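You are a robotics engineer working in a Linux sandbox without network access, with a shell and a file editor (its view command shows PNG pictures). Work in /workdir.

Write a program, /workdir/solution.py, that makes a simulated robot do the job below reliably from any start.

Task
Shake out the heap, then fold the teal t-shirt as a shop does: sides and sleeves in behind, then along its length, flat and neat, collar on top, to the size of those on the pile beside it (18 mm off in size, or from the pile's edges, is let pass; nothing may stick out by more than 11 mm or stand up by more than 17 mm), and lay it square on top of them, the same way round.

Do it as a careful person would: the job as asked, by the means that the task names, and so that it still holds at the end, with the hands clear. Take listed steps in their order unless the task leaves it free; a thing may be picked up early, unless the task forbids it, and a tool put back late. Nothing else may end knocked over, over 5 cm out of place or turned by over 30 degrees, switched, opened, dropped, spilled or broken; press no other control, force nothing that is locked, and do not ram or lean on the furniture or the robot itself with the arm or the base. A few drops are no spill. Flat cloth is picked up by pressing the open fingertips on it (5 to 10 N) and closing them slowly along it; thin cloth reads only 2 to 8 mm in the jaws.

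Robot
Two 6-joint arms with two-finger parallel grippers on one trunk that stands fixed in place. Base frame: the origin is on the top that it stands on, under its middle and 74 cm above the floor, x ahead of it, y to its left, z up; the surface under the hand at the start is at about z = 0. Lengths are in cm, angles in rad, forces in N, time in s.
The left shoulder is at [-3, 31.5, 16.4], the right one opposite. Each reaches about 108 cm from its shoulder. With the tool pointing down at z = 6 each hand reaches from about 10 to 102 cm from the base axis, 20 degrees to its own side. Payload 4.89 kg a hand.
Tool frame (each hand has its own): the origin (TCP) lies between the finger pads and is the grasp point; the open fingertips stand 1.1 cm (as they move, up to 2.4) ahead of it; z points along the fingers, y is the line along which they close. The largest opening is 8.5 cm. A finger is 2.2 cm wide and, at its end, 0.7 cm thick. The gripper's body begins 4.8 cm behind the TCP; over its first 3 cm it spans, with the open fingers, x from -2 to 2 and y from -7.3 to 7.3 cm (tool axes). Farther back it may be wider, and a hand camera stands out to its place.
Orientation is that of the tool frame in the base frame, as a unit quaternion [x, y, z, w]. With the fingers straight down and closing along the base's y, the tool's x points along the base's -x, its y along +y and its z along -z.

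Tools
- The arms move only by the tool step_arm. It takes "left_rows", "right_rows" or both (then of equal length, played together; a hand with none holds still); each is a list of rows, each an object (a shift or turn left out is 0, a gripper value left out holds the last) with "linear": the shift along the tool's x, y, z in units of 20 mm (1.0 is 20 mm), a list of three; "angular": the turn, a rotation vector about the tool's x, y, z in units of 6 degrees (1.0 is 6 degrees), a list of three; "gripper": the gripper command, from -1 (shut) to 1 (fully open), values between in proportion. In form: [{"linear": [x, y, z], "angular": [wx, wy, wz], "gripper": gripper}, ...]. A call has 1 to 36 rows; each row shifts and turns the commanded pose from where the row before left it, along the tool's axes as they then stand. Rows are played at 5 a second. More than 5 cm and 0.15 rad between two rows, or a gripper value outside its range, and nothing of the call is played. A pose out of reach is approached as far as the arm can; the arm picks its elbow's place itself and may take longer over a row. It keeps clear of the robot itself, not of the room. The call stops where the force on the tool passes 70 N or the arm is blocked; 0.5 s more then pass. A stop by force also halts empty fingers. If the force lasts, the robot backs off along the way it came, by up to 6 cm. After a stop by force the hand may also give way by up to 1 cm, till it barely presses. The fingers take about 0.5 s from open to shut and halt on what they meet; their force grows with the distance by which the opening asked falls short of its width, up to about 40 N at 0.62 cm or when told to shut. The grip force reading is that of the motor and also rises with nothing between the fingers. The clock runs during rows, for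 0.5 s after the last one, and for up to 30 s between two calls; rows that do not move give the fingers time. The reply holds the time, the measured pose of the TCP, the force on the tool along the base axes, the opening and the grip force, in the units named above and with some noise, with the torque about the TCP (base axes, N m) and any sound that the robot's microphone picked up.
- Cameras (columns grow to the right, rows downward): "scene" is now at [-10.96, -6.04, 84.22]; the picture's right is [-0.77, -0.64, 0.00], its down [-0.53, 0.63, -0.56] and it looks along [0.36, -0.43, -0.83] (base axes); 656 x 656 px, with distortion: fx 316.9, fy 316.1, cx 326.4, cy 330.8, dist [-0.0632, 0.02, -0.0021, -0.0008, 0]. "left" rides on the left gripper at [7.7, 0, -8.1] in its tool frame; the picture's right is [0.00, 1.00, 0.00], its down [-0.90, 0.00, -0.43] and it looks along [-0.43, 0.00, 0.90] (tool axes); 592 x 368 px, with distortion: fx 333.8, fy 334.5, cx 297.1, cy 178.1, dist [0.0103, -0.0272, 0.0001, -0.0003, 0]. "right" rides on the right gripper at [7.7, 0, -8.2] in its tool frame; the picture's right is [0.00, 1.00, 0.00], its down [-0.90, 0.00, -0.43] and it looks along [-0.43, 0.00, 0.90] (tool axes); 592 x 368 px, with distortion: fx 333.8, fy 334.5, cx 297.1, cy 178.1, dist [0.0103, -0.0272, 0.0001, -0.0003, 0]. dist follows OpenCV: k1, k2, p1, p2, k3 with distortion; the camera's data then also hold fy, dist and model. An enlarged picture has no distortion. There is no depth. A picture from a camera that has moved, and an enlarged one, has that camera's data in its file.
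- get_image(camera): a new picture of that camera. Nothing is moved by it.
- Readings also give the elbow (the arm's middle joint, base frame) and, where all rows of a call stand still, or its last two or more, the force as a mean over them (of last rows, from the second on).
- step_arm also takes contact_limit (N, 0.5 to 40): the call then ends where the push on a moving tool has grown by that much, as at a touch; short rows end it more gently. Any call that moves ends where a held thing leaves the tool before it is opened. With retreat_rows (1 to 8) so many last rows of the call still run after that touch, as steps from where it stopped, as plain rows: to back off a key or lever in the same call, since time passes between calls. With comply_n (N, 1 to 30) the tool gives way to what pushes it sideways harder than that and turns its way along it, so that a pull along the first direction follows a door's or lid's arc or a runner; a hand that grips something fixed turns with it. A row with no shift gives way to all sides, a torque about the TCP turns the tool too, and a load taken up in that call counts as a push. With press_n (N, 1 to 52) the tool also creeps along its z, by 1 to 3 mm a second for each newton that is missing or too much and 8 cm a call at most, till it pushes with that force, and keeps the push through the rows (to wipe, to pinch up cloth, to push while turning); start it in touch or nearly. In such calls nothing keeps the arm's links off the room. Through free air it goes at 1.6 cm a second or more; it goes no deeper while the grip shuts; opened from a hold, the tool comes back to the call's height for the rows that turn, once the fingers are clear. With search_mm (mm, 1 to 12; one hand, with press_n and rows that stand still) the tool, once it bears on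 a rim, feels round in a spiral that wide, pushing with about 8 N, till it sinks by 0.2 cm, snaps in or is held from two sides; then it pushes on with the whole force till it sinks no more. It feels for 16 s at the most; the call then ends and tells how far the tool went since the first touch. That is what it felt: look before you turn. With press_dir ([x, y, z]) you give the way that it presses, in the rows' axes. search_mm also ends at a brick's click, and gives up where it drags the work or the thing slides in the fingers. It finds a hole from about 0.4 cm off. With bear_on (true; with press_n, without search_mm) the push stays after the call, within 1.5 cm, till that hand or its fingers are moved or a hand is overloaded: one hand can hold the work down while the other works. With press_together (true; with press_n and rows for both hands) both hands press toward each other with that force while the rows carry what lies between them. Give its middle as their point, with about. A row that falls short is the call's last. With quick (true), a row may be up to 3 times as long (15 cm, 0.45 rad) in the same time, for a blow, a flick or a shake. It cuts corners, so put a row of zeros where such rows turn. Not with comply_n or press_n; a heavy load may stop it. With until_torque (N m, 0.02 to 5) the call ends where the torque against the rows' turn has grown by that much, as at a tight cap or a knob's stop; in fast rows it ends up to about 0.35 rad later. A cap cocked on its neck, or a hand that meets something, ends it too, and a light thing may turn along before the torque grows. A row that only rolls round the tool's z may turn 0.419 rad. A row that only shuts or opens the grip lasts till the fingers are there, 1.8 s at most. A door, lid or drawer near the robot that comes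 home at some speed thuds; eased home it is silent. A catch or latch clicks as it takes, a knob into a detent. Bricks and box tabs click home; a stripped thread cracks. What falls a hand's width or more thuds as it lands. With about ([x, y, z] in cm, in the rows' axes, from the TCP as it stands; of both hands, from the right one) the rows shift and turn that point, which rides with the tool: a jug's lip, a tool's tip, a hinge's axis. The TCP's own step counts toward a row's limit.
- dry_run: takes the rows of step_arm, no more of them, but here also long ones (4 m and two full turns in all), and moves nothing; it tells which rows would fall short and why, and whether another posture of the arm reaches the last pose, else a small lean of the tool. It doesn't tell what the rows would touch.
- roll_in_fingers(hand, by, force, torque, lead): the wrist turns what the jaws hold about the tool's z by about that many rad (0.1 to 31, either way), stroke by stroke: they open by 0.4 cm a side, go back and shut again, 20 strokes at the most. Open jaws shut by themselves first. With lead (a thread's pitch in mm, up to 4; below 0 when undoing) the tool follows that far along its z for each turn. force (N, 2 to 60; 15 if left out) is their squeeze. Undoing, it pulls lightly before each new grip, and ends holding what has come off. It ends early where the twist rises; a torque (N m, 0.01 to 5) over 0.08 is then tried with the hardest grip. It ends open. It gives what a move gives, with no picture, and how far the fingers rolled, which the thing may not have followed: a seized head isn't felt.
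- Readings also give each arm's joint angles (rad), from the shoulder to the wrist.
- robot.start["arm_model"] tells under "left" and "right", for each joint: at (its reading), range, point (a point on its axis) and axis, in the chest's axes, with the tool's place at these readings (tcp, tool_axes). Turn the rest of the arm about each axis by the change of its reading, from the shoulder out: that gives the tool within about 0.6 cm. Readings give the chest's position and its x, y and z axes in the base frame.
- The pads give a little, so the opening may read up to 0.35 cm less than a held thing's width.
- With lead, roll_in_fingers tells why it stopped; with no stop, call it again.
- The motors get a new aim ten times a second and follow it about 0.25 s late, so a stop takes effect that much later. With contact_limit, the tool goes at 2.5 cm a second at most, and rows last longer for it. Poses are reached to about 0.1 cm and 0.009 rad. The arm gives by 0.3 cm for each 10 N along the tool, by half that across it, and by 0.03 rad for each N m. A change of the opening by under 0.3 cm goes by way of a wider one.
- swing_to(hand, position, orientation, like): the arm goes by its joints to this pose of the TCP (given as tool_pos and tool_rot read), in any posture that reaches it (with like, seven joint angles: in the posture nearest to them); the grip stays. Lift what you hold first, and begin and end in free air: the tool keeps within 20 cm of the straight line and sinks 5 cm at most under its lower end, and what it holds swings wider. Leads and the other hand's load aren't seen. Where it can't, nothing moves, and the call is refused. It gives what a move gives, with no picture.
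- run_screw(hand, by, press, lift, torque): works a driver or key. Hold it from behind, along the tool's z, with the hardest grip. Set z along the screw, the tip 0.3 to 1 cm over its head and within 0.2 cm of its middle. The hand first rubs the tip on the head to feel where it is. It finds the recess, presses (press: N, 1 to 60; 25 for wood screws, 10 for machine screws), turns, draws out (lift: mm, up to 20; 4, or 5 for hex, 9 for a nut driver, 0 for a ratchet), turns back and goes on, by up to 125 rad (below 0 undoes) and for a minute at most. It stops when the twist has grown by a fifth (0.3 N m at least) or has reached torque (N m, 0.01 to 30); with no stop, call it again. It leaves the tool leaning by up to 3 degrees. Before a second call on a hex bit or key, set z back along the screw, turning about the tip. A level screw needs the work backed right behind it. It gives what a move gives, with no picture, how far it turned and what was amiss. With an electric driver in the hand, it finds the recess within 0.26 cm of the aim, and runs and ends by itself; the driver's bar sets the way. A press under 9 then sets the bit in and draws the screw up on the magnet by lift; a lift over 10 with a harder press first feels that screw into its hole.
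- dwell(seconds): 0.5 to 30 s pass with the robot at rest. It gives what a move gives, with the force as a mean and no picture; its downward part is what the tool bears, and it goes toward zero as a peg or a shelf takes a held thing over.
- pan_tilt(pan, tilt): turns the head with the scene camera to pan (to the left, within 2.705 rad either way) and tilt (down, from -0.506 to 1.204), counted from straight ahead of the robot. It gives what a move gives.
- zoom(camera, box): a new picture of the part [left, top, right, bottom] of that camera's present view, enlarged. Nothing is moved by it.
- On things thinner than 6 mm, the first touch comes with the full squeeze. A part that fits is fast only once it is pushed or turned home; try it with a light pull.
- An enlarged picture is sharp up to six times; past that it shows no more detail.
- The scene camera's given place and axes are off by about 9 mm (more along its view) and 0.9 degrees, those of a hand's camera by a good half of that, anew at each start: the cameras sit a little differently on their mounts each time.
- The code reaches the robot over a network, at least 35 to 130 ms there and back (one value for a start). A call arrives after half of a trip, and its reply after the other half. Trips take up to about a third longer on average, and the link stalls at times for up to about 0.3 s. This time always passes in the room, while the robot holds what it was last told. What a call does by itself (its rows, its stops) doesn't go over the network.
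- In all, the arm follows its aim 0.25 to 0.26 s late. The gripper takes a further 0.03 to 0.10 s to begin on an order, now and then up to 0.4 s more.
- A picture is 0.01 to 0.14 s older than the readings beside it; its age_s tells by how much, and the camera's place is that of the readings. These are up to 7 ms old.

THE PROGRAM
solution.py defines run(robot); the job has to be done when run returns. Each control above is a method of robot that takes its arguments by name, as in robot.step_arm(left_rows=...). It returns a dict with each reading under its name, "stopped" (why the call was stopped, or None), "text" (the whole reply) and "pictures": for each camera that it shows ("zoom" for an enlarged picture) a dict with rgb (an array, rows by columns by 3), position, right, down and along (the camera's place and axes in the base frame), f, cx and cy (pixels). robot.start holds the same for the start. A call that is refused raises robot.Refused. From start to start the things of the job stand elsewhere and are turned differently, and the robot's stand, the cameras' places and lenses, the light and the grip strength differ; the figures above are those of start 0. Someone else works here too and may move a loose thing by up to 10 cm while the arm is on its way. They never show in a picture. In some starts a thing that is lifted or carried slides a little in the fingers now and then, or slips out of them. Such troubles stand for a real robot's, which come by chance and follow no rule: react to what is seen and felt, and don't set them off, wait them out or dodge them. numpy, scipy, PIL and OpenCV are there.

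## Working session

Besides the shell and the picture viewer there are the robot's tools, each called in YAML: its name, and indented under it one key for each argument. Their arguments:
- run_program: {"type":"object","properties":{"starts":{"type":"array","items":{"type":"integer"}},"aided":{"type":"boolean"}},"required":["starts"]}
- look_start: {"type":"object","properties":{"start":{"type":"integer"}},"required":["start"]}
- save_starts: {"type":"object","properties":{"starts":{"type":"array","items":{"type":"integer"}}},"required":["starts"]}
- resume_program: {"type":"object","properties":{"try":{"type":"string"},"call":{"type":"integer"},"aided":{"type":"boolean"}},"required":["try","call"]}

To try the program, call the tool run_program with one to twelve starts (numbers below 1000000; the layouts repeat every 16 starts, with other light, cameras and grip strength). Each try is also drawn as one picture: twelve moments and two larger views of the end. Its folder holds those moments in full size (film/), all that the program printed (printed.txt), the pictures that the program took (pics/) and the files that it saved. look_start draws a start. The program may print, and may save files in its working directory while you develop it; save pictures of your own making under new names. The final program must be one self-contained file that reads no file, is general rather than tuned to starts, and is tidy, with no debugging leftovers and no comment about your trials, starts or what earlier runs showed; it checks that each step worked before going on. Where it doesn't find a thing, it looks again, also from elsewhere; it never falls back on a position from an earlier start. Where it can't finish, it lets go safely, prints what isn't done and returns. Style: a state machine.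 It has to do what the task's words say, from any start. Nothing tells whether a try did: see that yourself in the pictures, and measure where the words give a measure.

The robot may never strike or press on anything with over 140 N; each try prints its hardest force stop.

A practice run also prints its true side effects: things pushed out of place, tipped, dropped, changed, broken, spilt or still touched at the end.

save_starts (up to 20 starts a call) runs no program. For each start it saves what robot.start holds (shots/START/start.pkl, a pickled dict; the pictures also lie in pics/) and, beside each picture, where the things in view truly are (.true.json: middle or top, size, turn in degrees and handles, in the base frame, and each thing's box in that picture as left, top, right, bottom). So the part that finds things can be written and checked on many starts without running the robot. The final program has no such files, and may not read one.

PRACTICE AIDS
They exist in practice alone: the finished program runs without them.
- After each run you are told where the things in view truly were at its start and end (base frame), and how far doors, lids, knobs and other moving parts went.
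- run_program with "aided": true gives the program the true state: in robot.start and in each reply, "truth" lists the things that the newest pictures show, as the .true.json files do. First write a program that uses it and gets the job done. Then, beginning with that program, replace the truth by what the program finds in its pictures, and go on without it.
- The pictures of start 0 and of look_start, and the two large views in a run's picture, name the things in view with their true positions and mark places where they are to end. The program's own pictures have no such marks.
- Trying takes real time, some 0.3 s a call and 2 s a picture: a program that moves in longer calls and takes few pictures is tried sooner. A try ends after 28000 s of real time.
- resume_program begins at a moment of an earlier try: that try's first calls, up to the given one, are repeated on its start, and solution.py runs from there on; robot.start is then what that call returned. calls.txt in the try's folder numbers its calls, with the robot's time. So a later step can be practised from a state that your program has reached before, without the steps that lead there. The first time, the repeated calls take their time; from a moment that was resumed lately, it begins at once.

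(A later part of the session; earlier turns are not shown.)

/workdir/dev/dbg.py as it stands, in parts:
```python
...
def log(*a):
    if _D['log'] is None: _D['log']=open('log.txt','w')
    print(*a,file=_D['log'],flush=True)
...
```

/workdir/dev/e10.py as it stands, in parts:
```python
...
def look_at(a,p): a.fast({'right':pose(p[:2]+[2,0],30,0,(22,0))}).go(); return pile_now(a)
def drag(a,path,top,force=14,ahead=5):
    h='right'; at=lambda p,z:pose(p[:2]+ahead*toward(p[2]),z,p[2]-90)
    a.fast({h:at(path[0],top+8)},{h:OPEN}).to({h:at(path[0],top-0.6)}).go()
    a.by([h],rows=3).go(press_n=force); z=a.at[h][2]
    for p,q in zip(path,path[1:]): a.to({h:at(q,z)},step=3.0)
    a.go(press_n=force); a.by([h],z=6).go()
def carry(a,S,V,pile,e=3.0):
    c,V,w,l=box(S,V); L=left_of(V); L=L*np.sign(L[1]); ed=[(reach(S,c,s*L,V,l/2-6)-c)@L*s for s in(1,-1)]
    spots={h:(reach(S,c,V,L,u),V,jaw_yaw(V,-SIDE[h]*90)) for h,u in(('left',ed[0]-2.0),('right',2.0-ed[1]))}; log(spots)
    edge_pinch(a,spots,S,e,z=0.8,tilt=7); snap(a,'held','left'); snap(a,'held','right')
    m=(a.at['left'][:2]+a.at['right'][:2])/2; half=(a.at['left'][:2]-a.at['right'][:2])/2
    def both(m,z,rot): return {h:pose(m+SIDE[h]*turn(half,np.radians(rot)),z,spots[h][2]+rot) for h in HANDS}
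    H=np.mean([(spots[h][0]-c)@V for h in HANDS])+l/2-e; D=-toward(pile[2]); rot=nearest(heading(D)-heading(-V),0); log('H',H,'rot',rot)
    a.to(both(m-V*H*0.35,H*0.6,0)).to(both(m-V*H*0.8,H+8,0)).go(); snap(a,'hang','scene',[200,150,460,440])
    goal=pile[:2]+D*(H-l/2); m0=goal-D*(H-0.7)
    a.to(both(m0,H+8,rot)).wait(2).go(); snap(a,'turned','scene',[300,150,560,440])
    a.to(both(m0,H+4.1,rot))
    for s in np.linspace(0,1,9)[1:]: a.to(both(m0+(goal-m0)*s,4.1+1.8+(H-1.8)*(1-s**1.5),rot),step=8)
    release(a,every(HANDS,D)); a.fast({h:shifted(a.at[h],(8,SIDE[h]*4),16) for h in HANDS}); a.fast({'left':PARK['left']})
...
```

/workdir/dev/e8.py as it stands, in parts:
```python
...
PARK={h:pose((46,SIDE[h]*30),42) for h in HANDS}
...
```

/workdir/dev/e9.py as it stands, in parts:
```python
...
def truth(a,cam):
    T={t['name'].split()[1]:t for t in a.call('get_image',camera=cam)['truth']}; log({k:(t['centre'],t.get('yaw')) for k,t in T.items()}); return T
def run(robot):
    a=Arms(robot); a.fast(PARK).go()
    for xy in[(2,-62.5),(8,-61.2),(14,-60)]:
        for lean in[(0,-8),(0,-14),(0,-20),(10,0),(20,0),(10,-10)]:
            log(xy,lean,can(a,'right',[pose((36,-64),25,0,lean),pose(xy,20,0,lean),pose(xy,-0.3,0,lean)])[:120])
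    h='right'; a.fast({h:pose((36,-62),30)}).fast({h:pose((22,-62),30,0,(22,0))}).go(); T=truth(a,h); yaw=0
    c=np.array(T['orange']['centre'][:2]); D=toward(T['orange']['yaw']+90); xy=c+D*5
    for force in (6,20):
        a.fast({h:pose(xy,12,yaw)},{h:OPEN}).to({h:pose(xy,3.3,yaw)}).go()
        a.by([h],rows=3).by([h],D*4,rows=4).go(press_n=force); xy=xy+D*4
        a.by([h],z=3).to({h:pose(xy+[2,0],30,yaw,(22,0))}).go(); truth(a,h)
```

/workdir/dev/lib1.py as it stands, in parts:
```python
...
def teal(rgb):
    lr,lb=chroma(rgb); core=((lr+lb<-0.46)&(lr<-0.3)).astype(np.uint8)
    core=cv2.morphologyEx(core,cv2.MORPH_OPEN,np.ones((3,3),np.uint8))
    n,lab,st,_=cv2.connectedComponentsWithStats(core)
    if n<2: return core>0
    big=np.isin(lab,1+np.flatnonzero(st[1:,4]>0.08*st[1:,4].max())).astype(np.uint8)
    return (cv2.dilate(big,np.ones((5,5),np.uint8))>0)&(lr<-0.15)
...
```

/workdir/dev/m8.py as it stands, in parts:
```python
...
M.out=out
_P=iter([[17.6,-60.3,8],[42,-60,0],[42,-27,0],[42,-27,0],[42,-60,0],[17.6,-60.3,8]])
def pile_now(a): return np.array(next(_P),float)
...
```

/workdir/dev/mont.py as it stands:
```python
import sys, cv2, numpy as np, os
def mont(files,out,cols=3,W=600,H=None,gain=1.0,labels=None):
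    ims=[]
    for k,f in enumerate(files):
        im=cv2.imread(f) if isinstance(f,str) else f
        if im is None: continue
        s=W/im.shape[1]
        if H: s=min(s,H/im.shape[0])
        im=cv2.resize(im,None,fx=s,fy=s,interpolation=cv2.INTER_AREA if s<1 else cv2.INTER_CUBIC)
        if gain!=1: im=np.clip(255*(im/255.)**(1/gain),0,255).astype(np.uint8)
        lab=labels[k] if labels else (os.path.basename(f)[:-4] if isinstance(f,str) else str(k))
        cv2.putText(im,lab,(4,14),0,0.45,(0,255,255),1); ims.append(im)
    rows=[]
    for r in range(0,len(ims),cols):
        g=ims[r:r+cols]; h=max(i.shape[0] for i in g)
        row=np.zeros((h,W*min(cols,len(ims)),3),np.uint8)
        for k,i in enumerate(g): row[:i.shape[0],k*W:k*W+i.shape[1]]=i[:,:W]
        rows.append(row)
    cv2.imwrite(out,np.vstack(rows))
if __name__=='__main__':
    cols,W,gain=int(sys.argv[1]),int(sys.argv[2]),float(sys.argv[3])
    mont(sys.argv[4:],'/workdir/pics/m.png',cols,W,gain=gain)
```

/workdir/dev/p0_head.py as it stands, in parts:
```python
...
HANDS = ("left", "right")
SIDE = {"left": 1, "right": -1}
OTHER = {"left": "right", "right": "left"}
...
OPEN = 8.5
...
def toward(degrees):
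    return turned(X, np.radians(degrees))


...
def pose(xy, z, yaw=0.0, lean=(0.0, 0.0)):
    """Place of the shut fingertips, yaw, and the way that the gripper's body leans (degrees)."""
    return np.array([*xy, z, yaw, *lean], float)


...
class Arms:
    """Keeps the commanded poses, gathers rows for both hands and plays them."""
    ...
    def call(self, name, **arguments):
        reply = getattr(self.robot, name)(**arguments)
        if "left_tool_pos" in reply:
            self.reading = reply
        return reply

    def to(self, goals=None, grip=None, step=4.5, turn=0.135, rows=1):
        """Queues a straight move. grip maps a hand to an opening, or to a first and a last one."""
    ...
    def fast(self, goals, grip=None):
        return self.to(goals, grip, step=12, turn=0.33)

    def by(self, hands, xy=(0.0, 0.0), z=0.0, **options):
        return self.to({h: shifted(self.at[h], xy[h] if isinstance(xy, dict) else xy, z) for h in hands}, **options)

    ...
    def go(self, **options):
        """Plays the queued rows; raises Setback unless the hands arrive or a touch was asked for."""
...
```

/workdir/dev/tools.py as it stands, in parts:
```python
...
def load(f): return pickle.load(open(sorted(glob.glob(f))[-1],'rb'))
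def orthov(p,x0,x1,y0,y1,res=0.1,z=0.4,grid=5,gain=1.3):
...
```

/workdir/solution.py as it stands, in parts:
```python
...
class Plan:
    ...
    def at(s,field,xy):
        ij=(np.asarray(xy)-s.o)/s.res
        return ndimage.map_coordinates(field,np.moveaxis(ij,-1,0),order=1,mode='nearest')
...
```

View /workdir/pics/m.png

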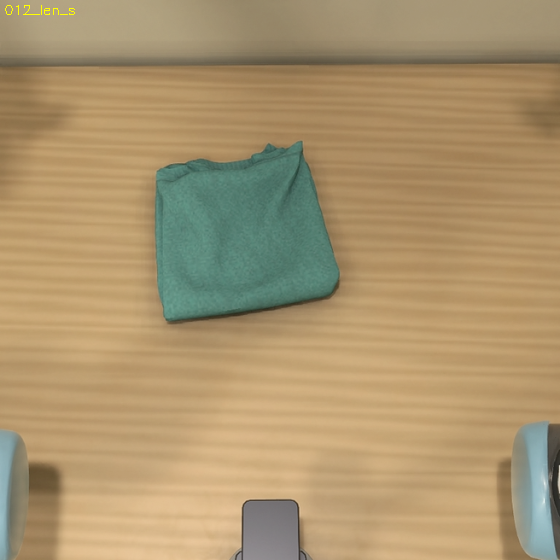

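```bash
cd /workdir; python3 - <<'E'
s=open('dev/e9.py').read()
s=s[:s.index('def run')]+'''def run(robot):
    a=Arms(robot); a.fast(PARK).go()
    h='right'; a.fast({h:pose((36,-62),30)}).fast({h:pose((22,-62),30,0,(22,0))}).go(); T=truth(a,h)
    k=int(abs(T['orange']['centre'][1])*10)
    tests={603:[(14,3.0),(14,1.5),(25,3.0),(25,1.5),(8,1.5),(8,3.0)]}.get(k,[(20,2.4),(20,2.4),(20,4.5),(20,4.5),(32,2.4),(32,2.4)])
    for i,(force,step) in enumerate(tests):
        c=np.array(T['orange']['centre'][:2]); D=toward(T['orange']['yaw']+90); xy=c+D*5; yaw=T['orange']['yaw']; s=1-2*(i%2)
        a.fast({h:pose(xy,12,yaw)},{h:8.0}).to({h:pose(xy,2.5,yaw)}).go()
        a.by([h],rows=4).by([h],X*20*s,step=step).go(press_n=force); xy=xy+X*20*s
        try: a.by([h],z=3,grip={h:OPEN}).go()
        except Setback as e: log(e)
        a.fast({h:pose(xy+[2,0],30,0,(22,0))}).go(); N=truth(a,h)
        log('RES',force,step,'orange',np.subtract(N['orange']['centre'],T['orange']['centre'])[:2],'grey',np.subtract(N['grey']['centre'],T['grey']['centre'])[:2],N['orange']['yaw']-T['orange']['yaw'],N['grey']['yaw']-T['grey']['yaw']); T=N
'''
open('dev/e9.py','w').write(s)
E
cat dev/p0_head.py dev/dbg.py dev/vis_old.py <(grep "^PARK" dev/e8.py) dev/e9.py > solution.py
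```

```text
(no output)
```

run_program:
  starts: [13,7]
  aided: true

```text
start 13: the program crashed; ended at 45 s after 28 calls; force stops 0; side effects: tee pile was pushed out of place; picture: runs/016_start13/film.png
truly, at the start (base frame, cm): teal t-shirt middle [37.4, -28.4, 3.5]
truly, at the end (base frame, cm): teal t-shirt middle [37.4, -28.4, 3.5]; folded orange t-shirt middle [18.5, -61.5, 3.1], turned -85.0 degrees; folded grey t-shirt middle [13.9, -61.7, 1.0], turned -86.0 degrees
Traceback (most recent call last):
  File "solution.py", line 312, in run
    log('RES',force,step,'orange',np.subtract(N['orange']['centre'],T['orange']['centre'])[:2],'grey',np.subtract(N['grey']['centre'],T['grey']['centre'])[:2],N['orange']['yaw']-T['orange']['yaw'],N['grey']['yaw']-T['grey']['yaw']); T=N
                                                                                                                  ~^^^^^^^^
KeyError: 'grey'

start 7: the program crashed; ended at 13 s after 9 calls; force stops 1, the hardest at 70 N; side effects: tee pile was pushed out of place; tee pile is still touched; picture: runs/016_start7/film.png
truly, at the start (base frame, cm): teal t-shirt middle [38.6, -37.8, 3.5]; folded orange t-shirt middle [15.5, -68.5, 3.1], turned -74.0 degrees; folded grey t-shirt middle [16.8, -68.3, 1.0], turned -77.0 degrees
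truly, at the end (base frame, cm): teal t-shirt middle [38.6, -37.8, 3.5]; folded orange t-shirt middle [34.4, -68.7, 3.0], turned -74.0 degrees; folded grey t-shirt middle [35.6, -68.5, 1.0], turned -77.0 degrees
Traceback (most recent call last):
  File "solution.py", line 307, in run
    a.fast({h:pose(xy,12,yaw)},{h:8.0}).to({h:pose(xy,2.5,yaw)}).go()
    ~~~~~~~~~~~~~~~~~~~~~~~~~~~~~~~~~~~~~~~~~~~~~~~~~~~~~~~~~~~~~~~^^
  File "solution.py", line 139, in go
    raise Setback(reply["stopped"] or "a hand did not get where it was sent")
<run_path>.Setback: stopped in row 8 (right hand): the force on the tool passed its limit at 70 N (the readings are from after the stop); the commanded pose is now the measured one
```

```bash
cd /workdir; cat runs/016_start*/log.txt | grep -v "^{" | cut -c1-150
```

```text
#1 run<<module> t 2.2 r2 | 46.1 29.9 42.2 F -0.2 0.2 -0.4 o8.51 g0 | 46.0 -30.0 42.0 F -0.4 0.6 1.0 o8.51 g0
#2 run<<module> t 3.8 r3 | 22.1 -62.0 30.0 F -0.1 0.3 0.7 o8.51 g0
#4 run<<module> t 6.1 r7 | 22.6 -59.5 2.6 F -0.2 0.8 5.0 o8.13 g1
#5 run<<module> t 8.8 r13 | 42.3 -59.6 2.3 F -4.5 -0.5 12.9 o8.21 g6
#6 run<<module> t 9.6 r14 | 42.5 -59.5 4.8 F -0.1 -1.0 -0.1 o8.47 g0
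#7 run<<module> t 11.1 r16 | 44.8 -59.5 29.7 F 1.0 0.0 -0.2 o8.47 g0
RES 14 3.0 orange [17.4 -0.2] grey [10.7 -0.4] -3.0 -2.0
#9 run<<module> t 13.4 r20 | 40.1 -60.0 2.4 F -1.3 1.9 8.9 o8.14 g3
#10 run<<module> t 17.6 r27 | 21.5 -60.3 2.2 F 5.7 0.3 14.5 o8.33 g8
    ! right hand out of reach, approached as far as the arm can: row 18 (row 18: the arm would meet the robot's body; short by 1.1 cm and 0.0 rad)
#11 run<<module> t 18.3 r29 | 21.3 -60.1 4.7 F -0.3 0.8 -0.1 o8.53 g0
#12 run<<module> t 19.9 r31 | 22.2 -60.1 29.5 F -0.2 -1.3 -0.3 o8.53 g0
RES 14 1.5 orange [-18.1  -0.3] grey [-17.5  -0.3] 0.0 1.0
#14 run<<module> t 22.3 r34 | 21.6 -60.1 2.4 F 1.0 0.7 11.1 o8.2 g6
#15 run<<module> t 25.1 r39 | 41.3 -60.3 2.1 F -9.4 -1.0 24.9 o8.54 g16
#16 run<<module> t 26.3 r41 | 41.7 -60.1 4.0 F 0.2 -0.5 0.4 o8.54 g0
#17 run<<module> t 28.1 r43 | 44.5 -60.2 28.8 F -0.2 -0.2 0.1 o8.54 g0
RES 25 3.0 orange [19.4 -0.1] grey [19.5 -0.1] 0.0 0.0
#19 run<<module> t 30.3 r46 | 41.6 -60.3 2.1 F -1.7 2.5 18.5 o8.48 g9
#20 run<<module> t 34.5 r53 | 21.9 -60.7 2.1 F 9.3 -0.6 24.4 o8.48 g15
#21 run<<module> t 35.8 r54 | 21.6 -60.4 4.3 F 0.1 0.6 0.3 o8.51 g0
#22 run<<module> t 37.3 r56 | 23.3 -60.2 29.1 F -0.6 -0.3 -0.4 o8.51 g0
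RES 25 1.5 orange [-19.   -0.4] grey [-19.1  -0.4] 0.0 0.0
#24 run<<module> t 39.7 r59 | 21.8 -60.7 2.2 F 2.2 4.1 16.1 o8.42 g8
#25 run<<module> t 41.5 r62 | 23.2 -60.6 2.6 F 0.0 -0.8 4.9 o8.06 g2
    ! stopped in row 7 (right hand): the held thing left the tool; the commanded pose is now the measured one
#26 run<<module> t 42.8 r64 | 23.2 -60.5 5.6 F -0.6 0.8 -0.8 o8.51 g0
#27 run<<module> t 44.5 r65 | 44.3 -60.8 30.0 F -1.1 0.1 0.0 o8.51 g0
#1 run<<module> t 1.6 r1 | 46.1 29.8 42.2 F -0.6 -0.7 -0.2 o8.51 g0 | 46.0 -30.1 42.0 F 0.6 -0.1 -0.8 o8.54 g0
#2 run<<module> t 3.1 r3 | 21.9 -62.2 30.0 F -0.4 0.3 0.1 o8.54 g0
#4 run<<module> t 5.4 r6 | 20.2 -67.1 2.7 F -0.6 1.2 4.2 o8.02 g1
#5 run<<module> t 8.5 r13 | 40.0 -67.2 2.1 F -8.5 0.0 19.7 o8.55 g12
#6 run<<module> t 9.3 r14 | 40.3 -67.0 4.4 F 0.3 -0.8 0.5 o8.52 g0
#7 run<<module> t 10.8 r16 | 42.7 -67.1 29.3 F 0.2 -0.1 -0.2 o8.52 g0
RES 20 2.4 orange [18.9 -0.2] grey [18.9 -0.2] 0.0 0.0
#9 run<<module> t 13.3 r20 | 39.5 -67.1 2.8 F 0.2 -0.5 0.0 o8.06 g0
    ! stops so far: 1, the hardest at 70 N
    ! stopped in row 8 (right hand): the force on the tool passed its limit at 70 N (the readings are from after the stop); the commanded pose is now 
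```

```bash
cd /workdir; python3 - <<'E'
s=open('dev/e10.py').read()
s=s[:s.index('def drag')]+'''def drag(a,path,top,force=24,ahead=6):
    h='right'; at=lambda p,z:pose(p[:2]+ahead*toward(p[2]),z,p[2]-90)
    a.fast({h:at(path[0],top+8)},{h:8.0}).to({h:at(path[0],top)}).go()
    a.by([h],z=-0.6,rows=2).by([h],rows=4); z=a.at[h][2]
    for p,q in zip(path,path[1:]): a.to({h:at(q,z)},step=2.6)
    a.go(press_n=force); a.by([h],z=6,grip={h:OPEN}).go()
'''+s[s.index('def carry'):].replace('way,3.4','way,3.2').replace('5.6)','4.6)')
open('dev/e10.py','w').write(s)
E
cat dev/p0_head.py dev/dbg.py dev/vis_old.py dev/e10.py > solution.py; sed -i 's/\[42,-60,0\],\[42,-27,0\],\[42,-27,0\],\[42,-60,0\]/[42,-27,0],[42,-27,0]/' dev/m8.py; python3 dev/m8.py | cut -c1-200 | grep -n "IK\|Error\|Trace\|drag" | head -30
```

```text
28:#33 drag<run t 175.7 r9 | 23.5 -59.5 3.2 F -0.2 0.9 0.1 o8.0 g25
29:#34 drag<run t 182.0 r9 | 48.0 -27.0 2.6 F -0.2 0.9 0.1 o8.0 g25
30:#35 drag<run t 183.1 r10 | 48.0 -27.0 8.6 F -0.2 0.9 0.1 o8.5 g25
44:#54 drag<run t 206.8 r13 | 48.0 -27.0 4.6 F -0.2 0.9 0.1 o8.0 g25
45:#55 drag<run t 213.1 r14 | 23.5 -59.5 4.0 F -0.2 0.9 0.1 o8.0 g25
46:#56 drag<run t 214.2 r14 | 23.5 -59.5 10.0 F -0.2 0.9 0.1 o8.5 g25
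```

resume_program:
  try: "007_start13"
  call: 61
  aided: true

```text
start 13: the program crashed; ended at 218 s after 62 calls; force stops 0; side effects: tee pile was pushed out of place; picture: runs/017_start13/film.png
truly, at the start (base frame, cm): teal t-shirt middle [37.4, -28.4, 3.5]
truly, at the end (base frame, cm): teal t-shirt middle [36.5, -47.7, 1.7]
Traceback (most recent call last):
  File "solution.py", line 395, in run
    drag(a,[p]+way[-2::-1],4.6); p=look_at(a,home+[3,0,0]); snap(a,'end','right')
                                   ~~~~~~~^^^^^^^^^^^^^^^^
  File "solution.py", line 366, in look_at
    def look_at(a,p): a.fast({'right':pose(p[:2]+[2,0],30,0,(22,0))}).go(); return pile_now(a)
                                                                                   ~~~~~~~~^^^
  File "solution.py", line 365, in pile_now
    return np.array([*T['orange']['centre'][:2],T['orange']['yaw']+90])
                      ~^^^^^^^^^^
KeyError: 'orange'
```

```bash
cd /workdir; cd runs/017_start13; sed -n '/^#28/,$p' log.txt | cut -c1-260; python3 ../../dev/mont.py 3 560 1.3 *len*.png *held*.png *hang*.png *turned*.png *laid*.png *end*.png
```

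```text
#28 release<length_fold t 168.2 r209 | 50.7 12.6 2.2 F -0.6 0.2 0.2 o0.17 g31 | 52.7 -3.5 2.2 F -0.4 0.9 1.0 o0.31 g31
#29 release<length_fold t 171.1 r229 | 55.7 13.1 10.0 F -0.7 -0.1 0.0 o3.04 g0 | 57.7 -3.0 10.1 F 0.2 0.1 -0.5 o3.02 g0
#30 park<length_fold t 173.0 r230 | 45.9 29.6 41.9 F 0.7 0.1 0.2 o3.04 g0 | 45.8 -30.0 42.1 F 0.1 0.1 0.3 o3.02 g0
#32 look_at<run t 174.6 r233 | 21.9 -62.1 29.9 F -0.3 0.0 -0.1 o3.02 g0
{'t-shirt': ([42.7, 3.8, 1.3], None, 4.2, [[52.4, 14.8, 0.9], [30.7, 12.4, 1.6], [33.8, -7.6, 0.8], [56.0, -4.4, 0.8]]), 'orange': ([17.6, -60.3, 3.1], -82.0, None, None), 'grey': ([19.0, -60.4, 1.0], -85.0, None, None)}
#34 drag<run t 176.7 r236 | 23.4 -59.5 3.2 F -0.7 -0.2 0.6 o7.98 g0
#35 drag<run t 182.9 r244 | 48.2 -27.5 2.2 F -0.8 -13.8 26.3 o8.4 g14
#36 drag<run t 183.8 r245 | 47.8 -27.0 7.2 F 0.1 -0.1 -0.3 o8.51 g0
#37 look_at<run t 185.4 r247 | 43.7 -26.6 29.1 F -0.7 -0.1 -0.3 o8.51 g0
{'t-shirt': ([42.7, 3.8, 1.3], None, 4.2, [[52.4, 14.8, 0.9], [30.7, 12.4, 1.6], [33.8, -7.6, 0.8], [56.0, -4.4, 0.8]]), 'orange': ([42.1, -27.4, 3.1], -90.0, None, None), 'grey': ([42.7, -28.3, 1.0], -93.0, None, None)}
#39 park<run t 186.6 r249 | 46.0 29.6 41.9 F 0.5 -0.5 0.2 o3.04 g0 | 45.5 -29.5 41.0 F -0.5 -0.3 0.9 o8.51 g0
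box [0.99 0.1 ] w 20.9 l 25.2 taper 0.028
{'left': (array([53.73, 13.72]), array([0.99, 0.1 ]), np.float64(-84.15231863966375)), 'right': (array([57.98, -2.6 ]), array([0.99, 0.1 ]), np.float64(95.84768136033625))}
#41 edge_pinch<carry t 188.6 r251 | 53.7 13.6 13.7 F -0.1 -0.2 0.7 o8.48 g0 | 57.7 -2.1 13.0 F -0.5 -0.6 0.3 o8.51 g0
  aim left [-0.2 -0.8] 0.18
  aim right [-1.  -0.4] 0.36
#44 edge_pinch<carry t 190.4 r260 | 52.6 12.8 0.6 F 0.9 0.0 0.6 o3.96 g0 | 55.8 -2.7 0.2 F -1.5 -0.4 12.5 o4.12 g4
#45 edge_pinch<carry t 192.6 r284 | 51.0 12.7 0.5 F 2.0 0.4 7.5 o0.83 g4 | 54.2 -2.8 0.6 F 1.9 0.5 4.5 o0.7 g4
#46 edge_pinch<carry t 193.8 r298 | 50.9 12.6 0.7 F -0.1 0.1 2.4 o0.26 g14 | 54.1 -2.8 0.8 F -0.4 0.0 2.0 o0.33 g26
H 20.918780244164346 rot -5.847681360336253
#49 carry<run t 196.5 r329 | 34.1 10.8 28.5 F -0.5 0.0 -0.7 o0.26 g13 | 37.3 -4.5 28.5 F -0.9 -0.5 -0.4 o0.33 g26
#51 carry<run t 199.9 r358 | 52.8 -19.8 28.6 F -0.6 0.5 -1.2 o0.26 g13 | 54.5 -35.2 28.7 F -0.2 0.5 -1.3 o0.33 g26
#53 release<carry t 202.4 r389 | 32.6 -19.6 5.4 F 0.9 0.7 2.0 o0.26 g14 | 34.3 -35.2 5.6 F -0.3 0.3 0.6 o0.33 g26
#54 release<carry t 204.8 r411 | 27.7 -19.6 13.5 F 0.2 -0.2 -0.4 o3.03 g0 | 29.2 -35.2 13.5 F -0.7 -0.6 0.4 o3.05 g0
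#55 look_at<run t 207.8 r415 | 45.7 29.6 42.0 F 0.6 -0.5 0.2 o3.03 g0 | 43.8 -27.3 29.7 F 0.1 0.3 -0.5 o3.05 g0
{'t-shirt': ([44.4, -25.4, 6.0], None, 10.1, [[50.8, -15.3, 5.8], [31.5, -19.2, 4.6], [33.3, -37.4, 5.3], [54.9, -35.3, 5.0]]), 'orange': ([42.1, -27.4, 3.1], -90.0, None, None), 'grey': ([42.7, -28.3, 1.0], -93.0, None, None)}
#58 drag<run t 209.9 r424 | 47.8 -27.5 4.4 F -0.2 0.0 1.4 o8.08 g0
#59 drag<run t 215.8 r503 | 26.8 -59.7 -1.4 F 17.9 -2.6 28.6 o8.46 g14
    ! right hand out of reach, approached as far as the arm can: row 27 (row 27: the arm would meet the robot's body; short by 0.8 cm and 0.0 rad)
#60 drag<run t 216.8 r512 | 26.3 -59.3 3.5 F -0.1 -0.2 -1.7 o8.53 g0
#61 look_at<run t 218.4 r515 | 23.2 -59.9 29.3 F -0.5 0.0 -0.3 o8.53 g0
{'t-shirt': ([36.5, -47.7, 1.7], None, 7.8, [[36.3, -33.1, 5.5], [14.5, -47.3, 0.2], [23.0, -59.9, 1.0], [49.6, -48.0, 2.4]])}[ WARN:0@0.293] global loadsave.cpp:275 findDecoder imread_('*end*.png'): can't open/read file: check file path/integrity
```

View /workdir/pics/m.png

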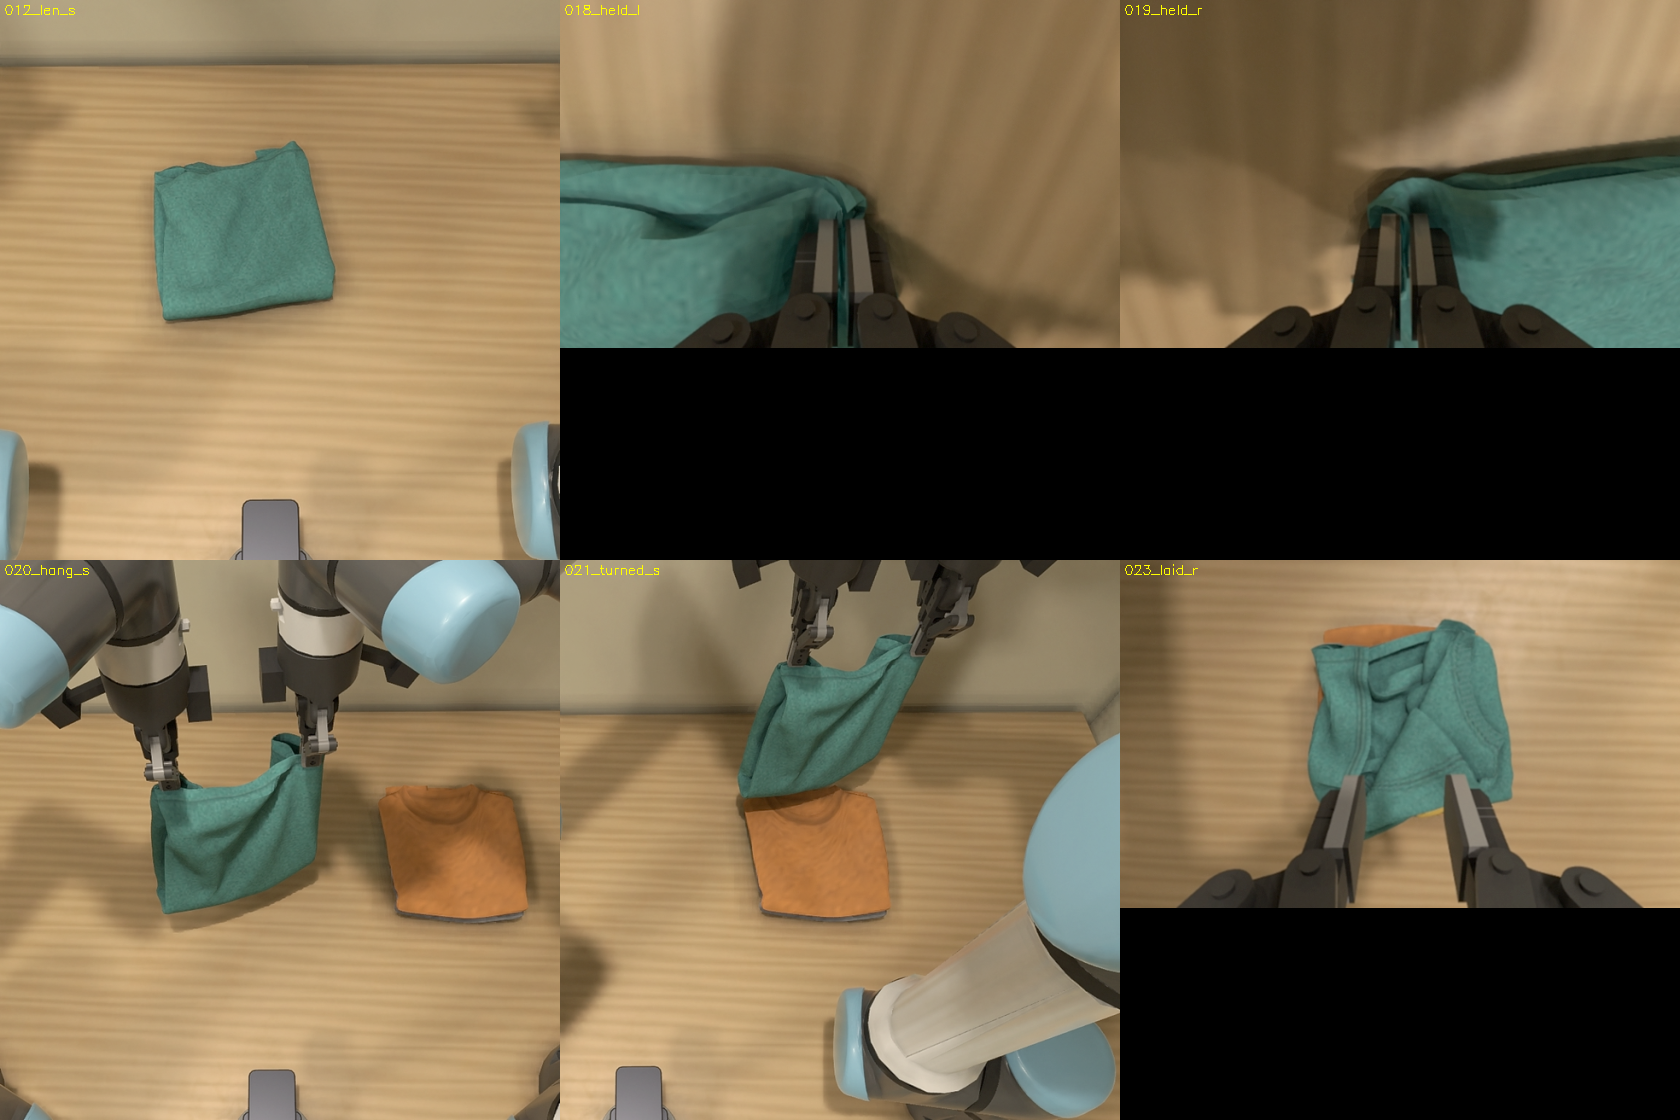

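```bash
cd /workdir; cat > dev/e11.py <<'E'
import re
def can(a,seq):
    keep=dict(a.at); marks=[]
    for T in seq: a.to(T,step=14,turn=0.45); marks.append(len(a.rows))
    rows=a.rows; a.rows=[]; a.at=keep
    t=a.robot.dry_run(**{h+'_rows':[r.get(h,{}) for r in rows] for h in HANDS})['text']
    t=' '.join(l for l in t.split('\n') if not l.startswith(('left_','right_','chest','head','time','left joints allow','right joints allow')))
    t=re.sub(r'; (no clear|another)[^)]*\)',')',t).replace('hand would fall short: row','').replace('the arm would meet','').replace(' and 0.0 rad','')
    return 'OK' if 'every row' in t else '%s %s'%(marks,t[:170])
def run(robot):
    a=Arms(robot); a.fast(PARK).go()
    for y0 in(0,6):
      for h in HANDS:
        s=SIDE[h]; o=OTHER[h]
        for name,near,far,yn,yf,ln,lf in[('opp',o,h,0,0,0,0),('opp',o,h,s*180,0,0,0),('opp',o,h,s*180,0,15,0),('same',h,o,-s*180,0,20,0),('same',h,o,0,0,20,0),('same',h,o,-s*180,0,30,0)]:
            P=lambda un,uf,z:{near:pose((20,y0+s*un),z,yn,(ln,0)),far:pose((52,y0+s*uf),z,yf,(lf,0))}
            seq=[{near:pose((30,SIDE[near]*15),25,yn/2),far:pose((52,SIDE[far]*15),25,yf)},P(25,17,14),P(25,17,0),P(10,10,10),P(-3,5,1.5),P(-8,0,1.5),P(-8,0,10)]
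            log(y0,h,name,yn,ln,can(a,seq))
      seq=[{h:pose((x,y0+SIDE[h]*8),z,-SIDE[h]*90) for h in HANDS} for x,z in[(54,14),(54,0),(33,18),(12,2),(7,2),(7,10),(10,14),(10,0),(25,28)]]
      log(y0,'length',can(a,seq))
E
cat dev/p0_head.py dev/dbg.py dev/vis_old.py <(grep "^PARK" dev/e8.py) dev/e11.py > solution.py
```

```text
(no output)
```

run_program:
  starts: [13]
  aided: true

```text
start 13: the program ran to its end; ended at 3 s after 27 calls; force stops 0; side effects: none; picture: runs/018_start13/film.png
truly, at the start (base frame, cm): teal t-shirt middle [37.4, -28.4, 3.5]
truly, at the end (base frame, cm): teal t-shirt middle [37.4, -28.4, 3.5]
```

```bash
cd /workdir; cat runs/018_start*/log.txt | grep -v "^{" | cut -c1-230
```

```text
#1 run<<module> t 1.6 r2 | 46.0 29.9 42.2 F 0.7 0.0 -0.4 o8.51 g0 | 46.0 -30.0 42.0 F 0.0 -0.2 -0.1 o8.51 g0
0 left opp 0 0 [2, 6, 7, 9, 11, 12, 13] left  7 (row 7:  the other arm; short by 11.4 cm) right  7 (row 7:  the other arm; short by 12.1 cm)
0 left opp 180 0 OK
0 left opp 180 15 OK
0 left same -180 20 OK
0 left same 0 20 OK
0 left same -180 30 [4, 8, 9, 11, 13, 14, 15] left  12, 13, 14, 15 (row 12:  the other arm; short by 1.1 cm) right  15 (row 15:  the other arm; short by 7.1 cm)
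0 right opp 0 0 [2, 6, 7, 9, 11, 12, 13] left  7 (row 7:  the other arm; short by 12.0 cm) right  7 (row 7:  the other arm; short by 11.7 cm)
0 right opp -180 0 OK
0 right opp -180 15 OK
0 right same 180 20 OK
0 right same 0 20 OK
0 right same 180 30 [4, 8, 9, 11, 13, 14, 15] left  15 (row 15:  the other arm; short by 7.3 cm) right  12, 13, 14, 15 (row 12:  the other arm; short by 1.0 cm)
0 length OK
6 left opp 0 0 [2, 6, 7, 9, 11, 12, 13] left  7 (row 7:  the other arm; short by 13.1 cm) right  6, 7 (row 6:  the other arm; short by 1.4 cm)
6 left opp 180 0 OK
6 left opp 180 15 [4, 8, 9, 11, 13, 14, 15] right  8, 9 (row 8:  the other arm; short by 2.3 cm and 0.07 rad)
6 left same -180 20 [4, 8, 9, 11, 13, 14, 15] left  8, 9, 10 (row 8: joint 6 at its end (1 is at the shoulder); short by 1.8 cm and 0.122 rad)
6 left same 0 20 [2, 5, 6, 8, 10, 11, 12] left  6 (row 6:  the robot's body; short by 5.9 cm)
6 left same -180 30 [4, 8, 9, 11, 13, 14, 15] left  8, 9, 10, 13 (row 8: joint 6 at its end (1 is at the shoulder); short by 1.7 cm and 0.122 rad)
6 right opp 0 0 OK
6 right opp -180 0 OK
6 right opp -180 15 OK
6 right same 180 20 OK
6 right same 0 20 OK
6 right same 180 30 [4, 8, 9, 11, 13, 14, 15] left  15 (row 15:  the other arm; short by 7.3 cm) right  12, 13, 14, 15 (row 12:  the other arm; short by 3.8 cm)
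6 length [4, 5, 7, 9, 10, 11, 12, 13, 16] right  10, 11, 13 (row 10:  the robot's body; short by 4.0 cm)
```

```bash
cd /workdir; grep -h "FIT\|PICK" runs/007_start{3,5,9,13}/log.txt | cut -c1-110; python3 - <<'E'
exec(open('/workdir/dev/tools.py').read())
ims=[];lab=[]
for s in(3,5,9,13):
    fs=sorted(glob.glob(f'/workdir/runs/007_start{s}/*over.pkl'))
    for k in range(6):
        if k<len(fs): ims.append(orthov(load(fs[k]),2,68,-42,42,0.25,grid=0)); lab.append(f'{s} '+fs[k].split('/')[-1][:2])
        else: ims.append(np.zeros((264,336,3),np.uint8)); lab.append('')
mont(ims,'/workdir/pics/m.png',6,330,labels=lab)
E
```

```text
FIT 2.23 [ 55.96  17.08   5.44  -2.17 -45.99] area 388 flat False planet True
FIT 1.09 [ 46.78   4.86   1.52  -3.14 -47.44] area 691 flat False planet True
FIT 0.35 [ 47.84   6.51   0.95   3.18 -52.5 ] area 1030 flat False planet False
PICK ('cuffL', 'cuffR')
FIT 0.37 [ 42.1    4.2    4.63   3.14 -51.71] area 1127 flat False planet False
PICK ('hemL', 'hemR')
FIT 0.10 [ 31.46   1.64   4.73   1.43 -13.95] area 1691 flat False planet True
PICK ('sideL', 'cuffL')
FIT 0.79 [27.49 -4.55  2.49  0.17 25.62] area 780 flat False planet False
FIT 0.82 [22.91  8.82  1.46 -0.07 22.79] area 791 flat False planet False
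FIT 0.57 [ 53.3   -0.65   0.96  -3.08 -53.38] area 886 flat False planet False
FIT 1.01 [ 45.56   5.79   0.01  -3.13 -45.66] area 718 flat False planet True
FIT 0.89 [24.8  -6.23 -0.08 -0.09 25.36] area 720 flat False planet False
FIT 1.22 [28.93  4.91  2.83 -0.36 24.99] area 671 flat False planet False
FIT 0.87 [ 47.05   4.51   3.19  -3.1  -47.21] area 689 flat False planet True
FIT 0.09 [ 54.     0.92   3.06   3.08 -54.1 ] area 853 flat False planet True
FIT 0.50 [ 46.83   3.99   3.06  -3.22 -46.53] area 768 flat False planet True
FIT 1.16 [ 48.52  -4.91   3.14  -3.14 -48.51] area 656 flat False planet False
FIT 1.65 [ 47.04  -8.2    3.45  -2.83 -42.24] area 544 flat False planet False
FIT 1.47 [ 47.71   8.61   3.04  -3.23 -46.89] area 691 flat False planet False
FIT 0.07 [ 49.1   -0.01   0.95  -3.12 -53.24] area 1087 flat False planet False
PICK ('cuffL', 'cuffR')
FIT 0.10 [ 41.89  -0.57   4.66   3.08 -54.27] area 1321 flat False planet False
PICK ('hemL', 'hemR')
FIT 0.15 [ 31.51   1.4    4.72  -1.42 -17.41] area 1726 flat False planet False
PICK ('sideR', 'cuffR')
```

View /workdir/pics/m.png

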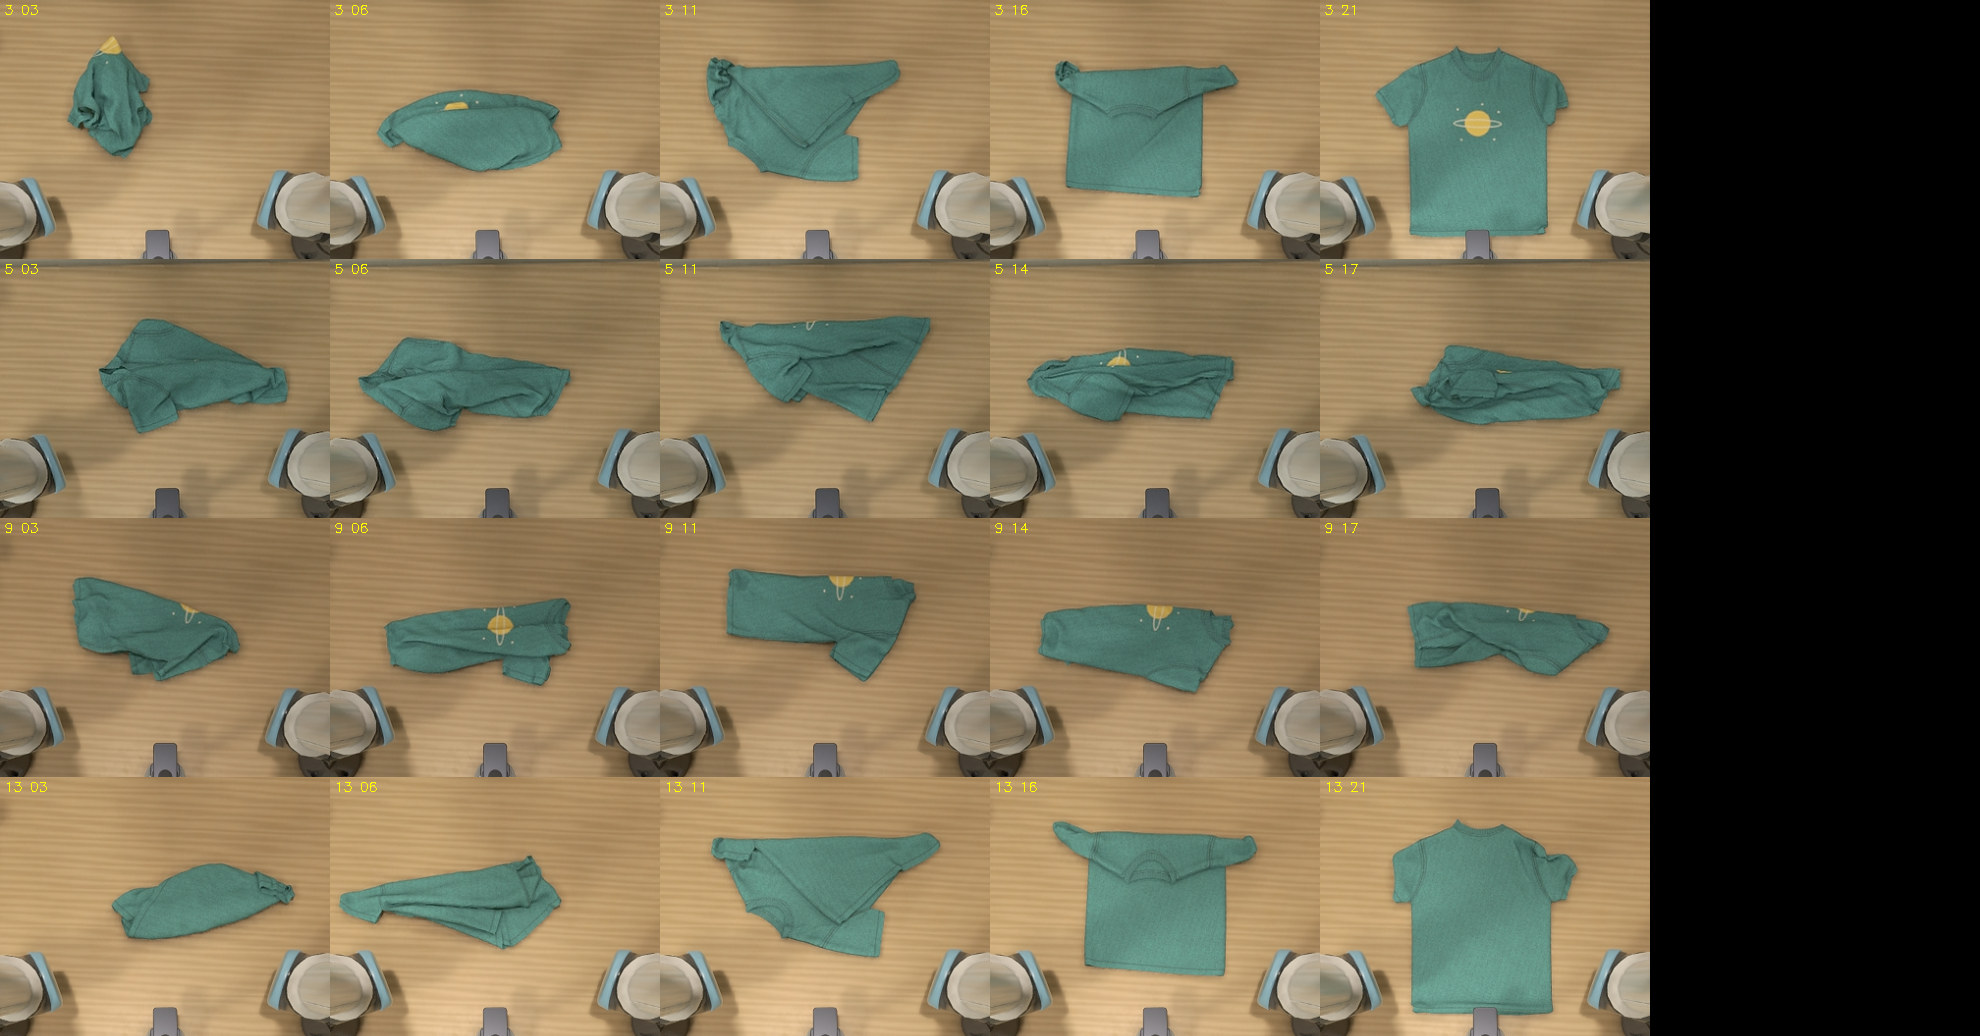

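```bash
cd /workdir; python3 - <<'E'
exec(open('/workdir/dev/tools.py').read())
import json
ims=[];lab=[]
for s in range(16):
    S=pickle.load(open(f'/workdir/shots/{s}/start.pkl','rb'))
    J=json.load(open(f'/workdir/shots/{s}/pics/000_scene.true.json'))
    if s==0: print(str(J)[:600])
    T={}
    for c in('scene','right','left'):
        J=json.load(open(f'/workdir/shots/{s}/pics/000_{c}.true.json'))
        for t in (J['things'] if 'things' in J else list(J.values())[0]):
            T.setdefault(t['name'].replace('folded ','').split()[0],[t.get('centre'),t.get('yaw'),''])[2]+=c[0]
    print(s,np.round(S['left_tool_pos']),np.round(S['right_tool_pos']),T)
    c=T['teal'][0] if 'teal' in T else [35,-35]
    best=max(S['pictures'].values(),key=lambda p:teal(orthov(p,c[0]-18,c[0]+18,c[1]-18,c[1]+18,0.15,z=2,grid=0,gain=1)[...,::-1]).sum())
    ims.append(orthov(best,c[0]-18,c[0]+18,c[1]-18,c[1]+18,0.15,z=2,grid=0,gain=1.5)); lab.append(str(s))
mont(ims,'/workdir/pics/m.png',8,240,labels=lab)
E
```

```text
{'time_s': 0.0, 'things': [{'name': 'teal t-shirt', 'centre': [39.0, -39.5, 3.5], 'corners': [[44.1, -31.7, 1.0], [29.3, -31.2, 0.4], [34.8, -49.0, 0.6], [48.3, -47.3, 0.7]], 'top_z': 12.8, 'box': [245, 315, 288, 369]}, {'name': 'folded orange t-shirt', 'centre': [20.7, -65.1, 3.1], 'size': [21.5, 24.4, 2.1], 'yaw': -93.0, 'tilt': 0, 'foot_top_z': [2.1, 4.1], 'box': [344, 310, 409, 340]}, {'name': 'folded grey t-shirt', 'centre': [21.6, -66.2, 1.0], 'size': [21.5, 24.4, 2.1], 'yaw': -95.0, 'tilt': 0, 'foot_top_z': [-0.2, 2.2], 'box': [343, 318, 406, 336]}]}
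0 [39. -4. 36.] [ 43. -59.  37.] {'teal': [[39.0, -39.5, 3.5], None, 'srl'], 'orange': [[20.7, -65.1, 3.1], -93.0, 'srl'], 'grey': [[21.6, -66.2, 1.0], -95.0, 'srl']}
1 [39. -3. 36.] [ 38. -54.  28.] {'teal': [[31.0, -33.6, 3.5], None, 'srl'], 'orange': [[19.2, -62.9, 3.1], -81.0, 'srl'], 'grey': [[20.6, -62.9, 1.0], -84.0, 'srl']}
2 [39. -3. 34.] [ 40. -49.  35.] {'teal': [[36.0, -33.5, 3.5], None, 'srl'], 'orange': [[17.8, -66.0, 3.1], -76.0, 'srl'], 'grey': [[19.2, -65.8, 1.0], -79.0, 'srl']}
3 [38. -5. 35.] [ 39. -56.  33.] {'teal': [[33.9, -27.8, 3.5], None, 'srl'], 'orange': [[23.4, -63.7, 3.1], -96.0, 'srl'], 'grey': [[24.3, -65.1, 1.0], -98.0, 'srl']}
4 [38. -5. 33.] [ 40. -47.  27.] {'teal': [[32.7, -47.1, 3.5], None, 'srl']}
5 [38. -6. 36.] [ 51. -28.  27.] {'teal': [[32.1, -26.9, 3.5], None, 'srl']}
6 [39. -3. 38.] [ 37. -50.  29.] {'teal': [[29.1, -25.7, 3.5], None, 'srl'], 'orange': [[13.1, -64.0, 3.1], -88.0, 'srl']}
7 [56. -4. 33.] [ 45. -59.  33.] {'teal': [[38.6, -37.8, 3.5], None, 'srl'], 'orange': [[15.5, -68.5, 3.1], -74.0, 'srl'], 'grey': [[16.8, -68.3, 1.0], -77.0, 'srl']}
8 [39. -5. 30.] [ 44. -67.  29.] {'teal': [[36.7, -42.7, 3.5], None, 'srl'], 'orange': [[12.2, -65.8, 3.1], -107.0, 'srl'], 'grey': [[12.9, -67.0, 1.0], -109.0, 'srl']}
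9 [47. -5. 30.] [ 44. -55.  29.] {'teal': [[33.8, -27.5, 3.5], None, 'srl'], 'orange': [[22.6, -64.8, 3.1], -85.0, 'srl'], 'grey': [[24.0, -65.1, 1.0], -87.0, 'srl']}
10 [55. 12. 31.] [ 51. -28.  27.] {'teal': [[26.3, 2.7, 3.5], None, 'srl']}
11 [54. 16. 33.] [ 49. -27.  32.] {'teal': [[26.0, -0.3, 3.5], None, 'srl']}
12 [56. -1. 35.] [ 38. -55.  30.] {'teal': [[37.2, -46.7, 3.5], None, 'srl'], 'orange': [[11.4, -75.8, 3.1], -94.0, 'srl']}
13 [47. -9. 32.] [ 65. -28.  27.] {'teal': [[37.4, -28.4, 3.5], None, 'srl']}
14 [47. -8. 37.] [ 37. -47.  36.] {'teal': [[28.1, -35.8, 3.5], None, 'srl']}
15 [39. -5. 38.] [ 36. -48.  30.] {'teal': [[27.3, -37.7, 3.5], None, 'srl'], 'orange': [[18.5, -72.3, 3.1], -89.0, 'srl'], 'grey': [[19.4, -73.0, 1.0], -91.0, 'srl']}
```

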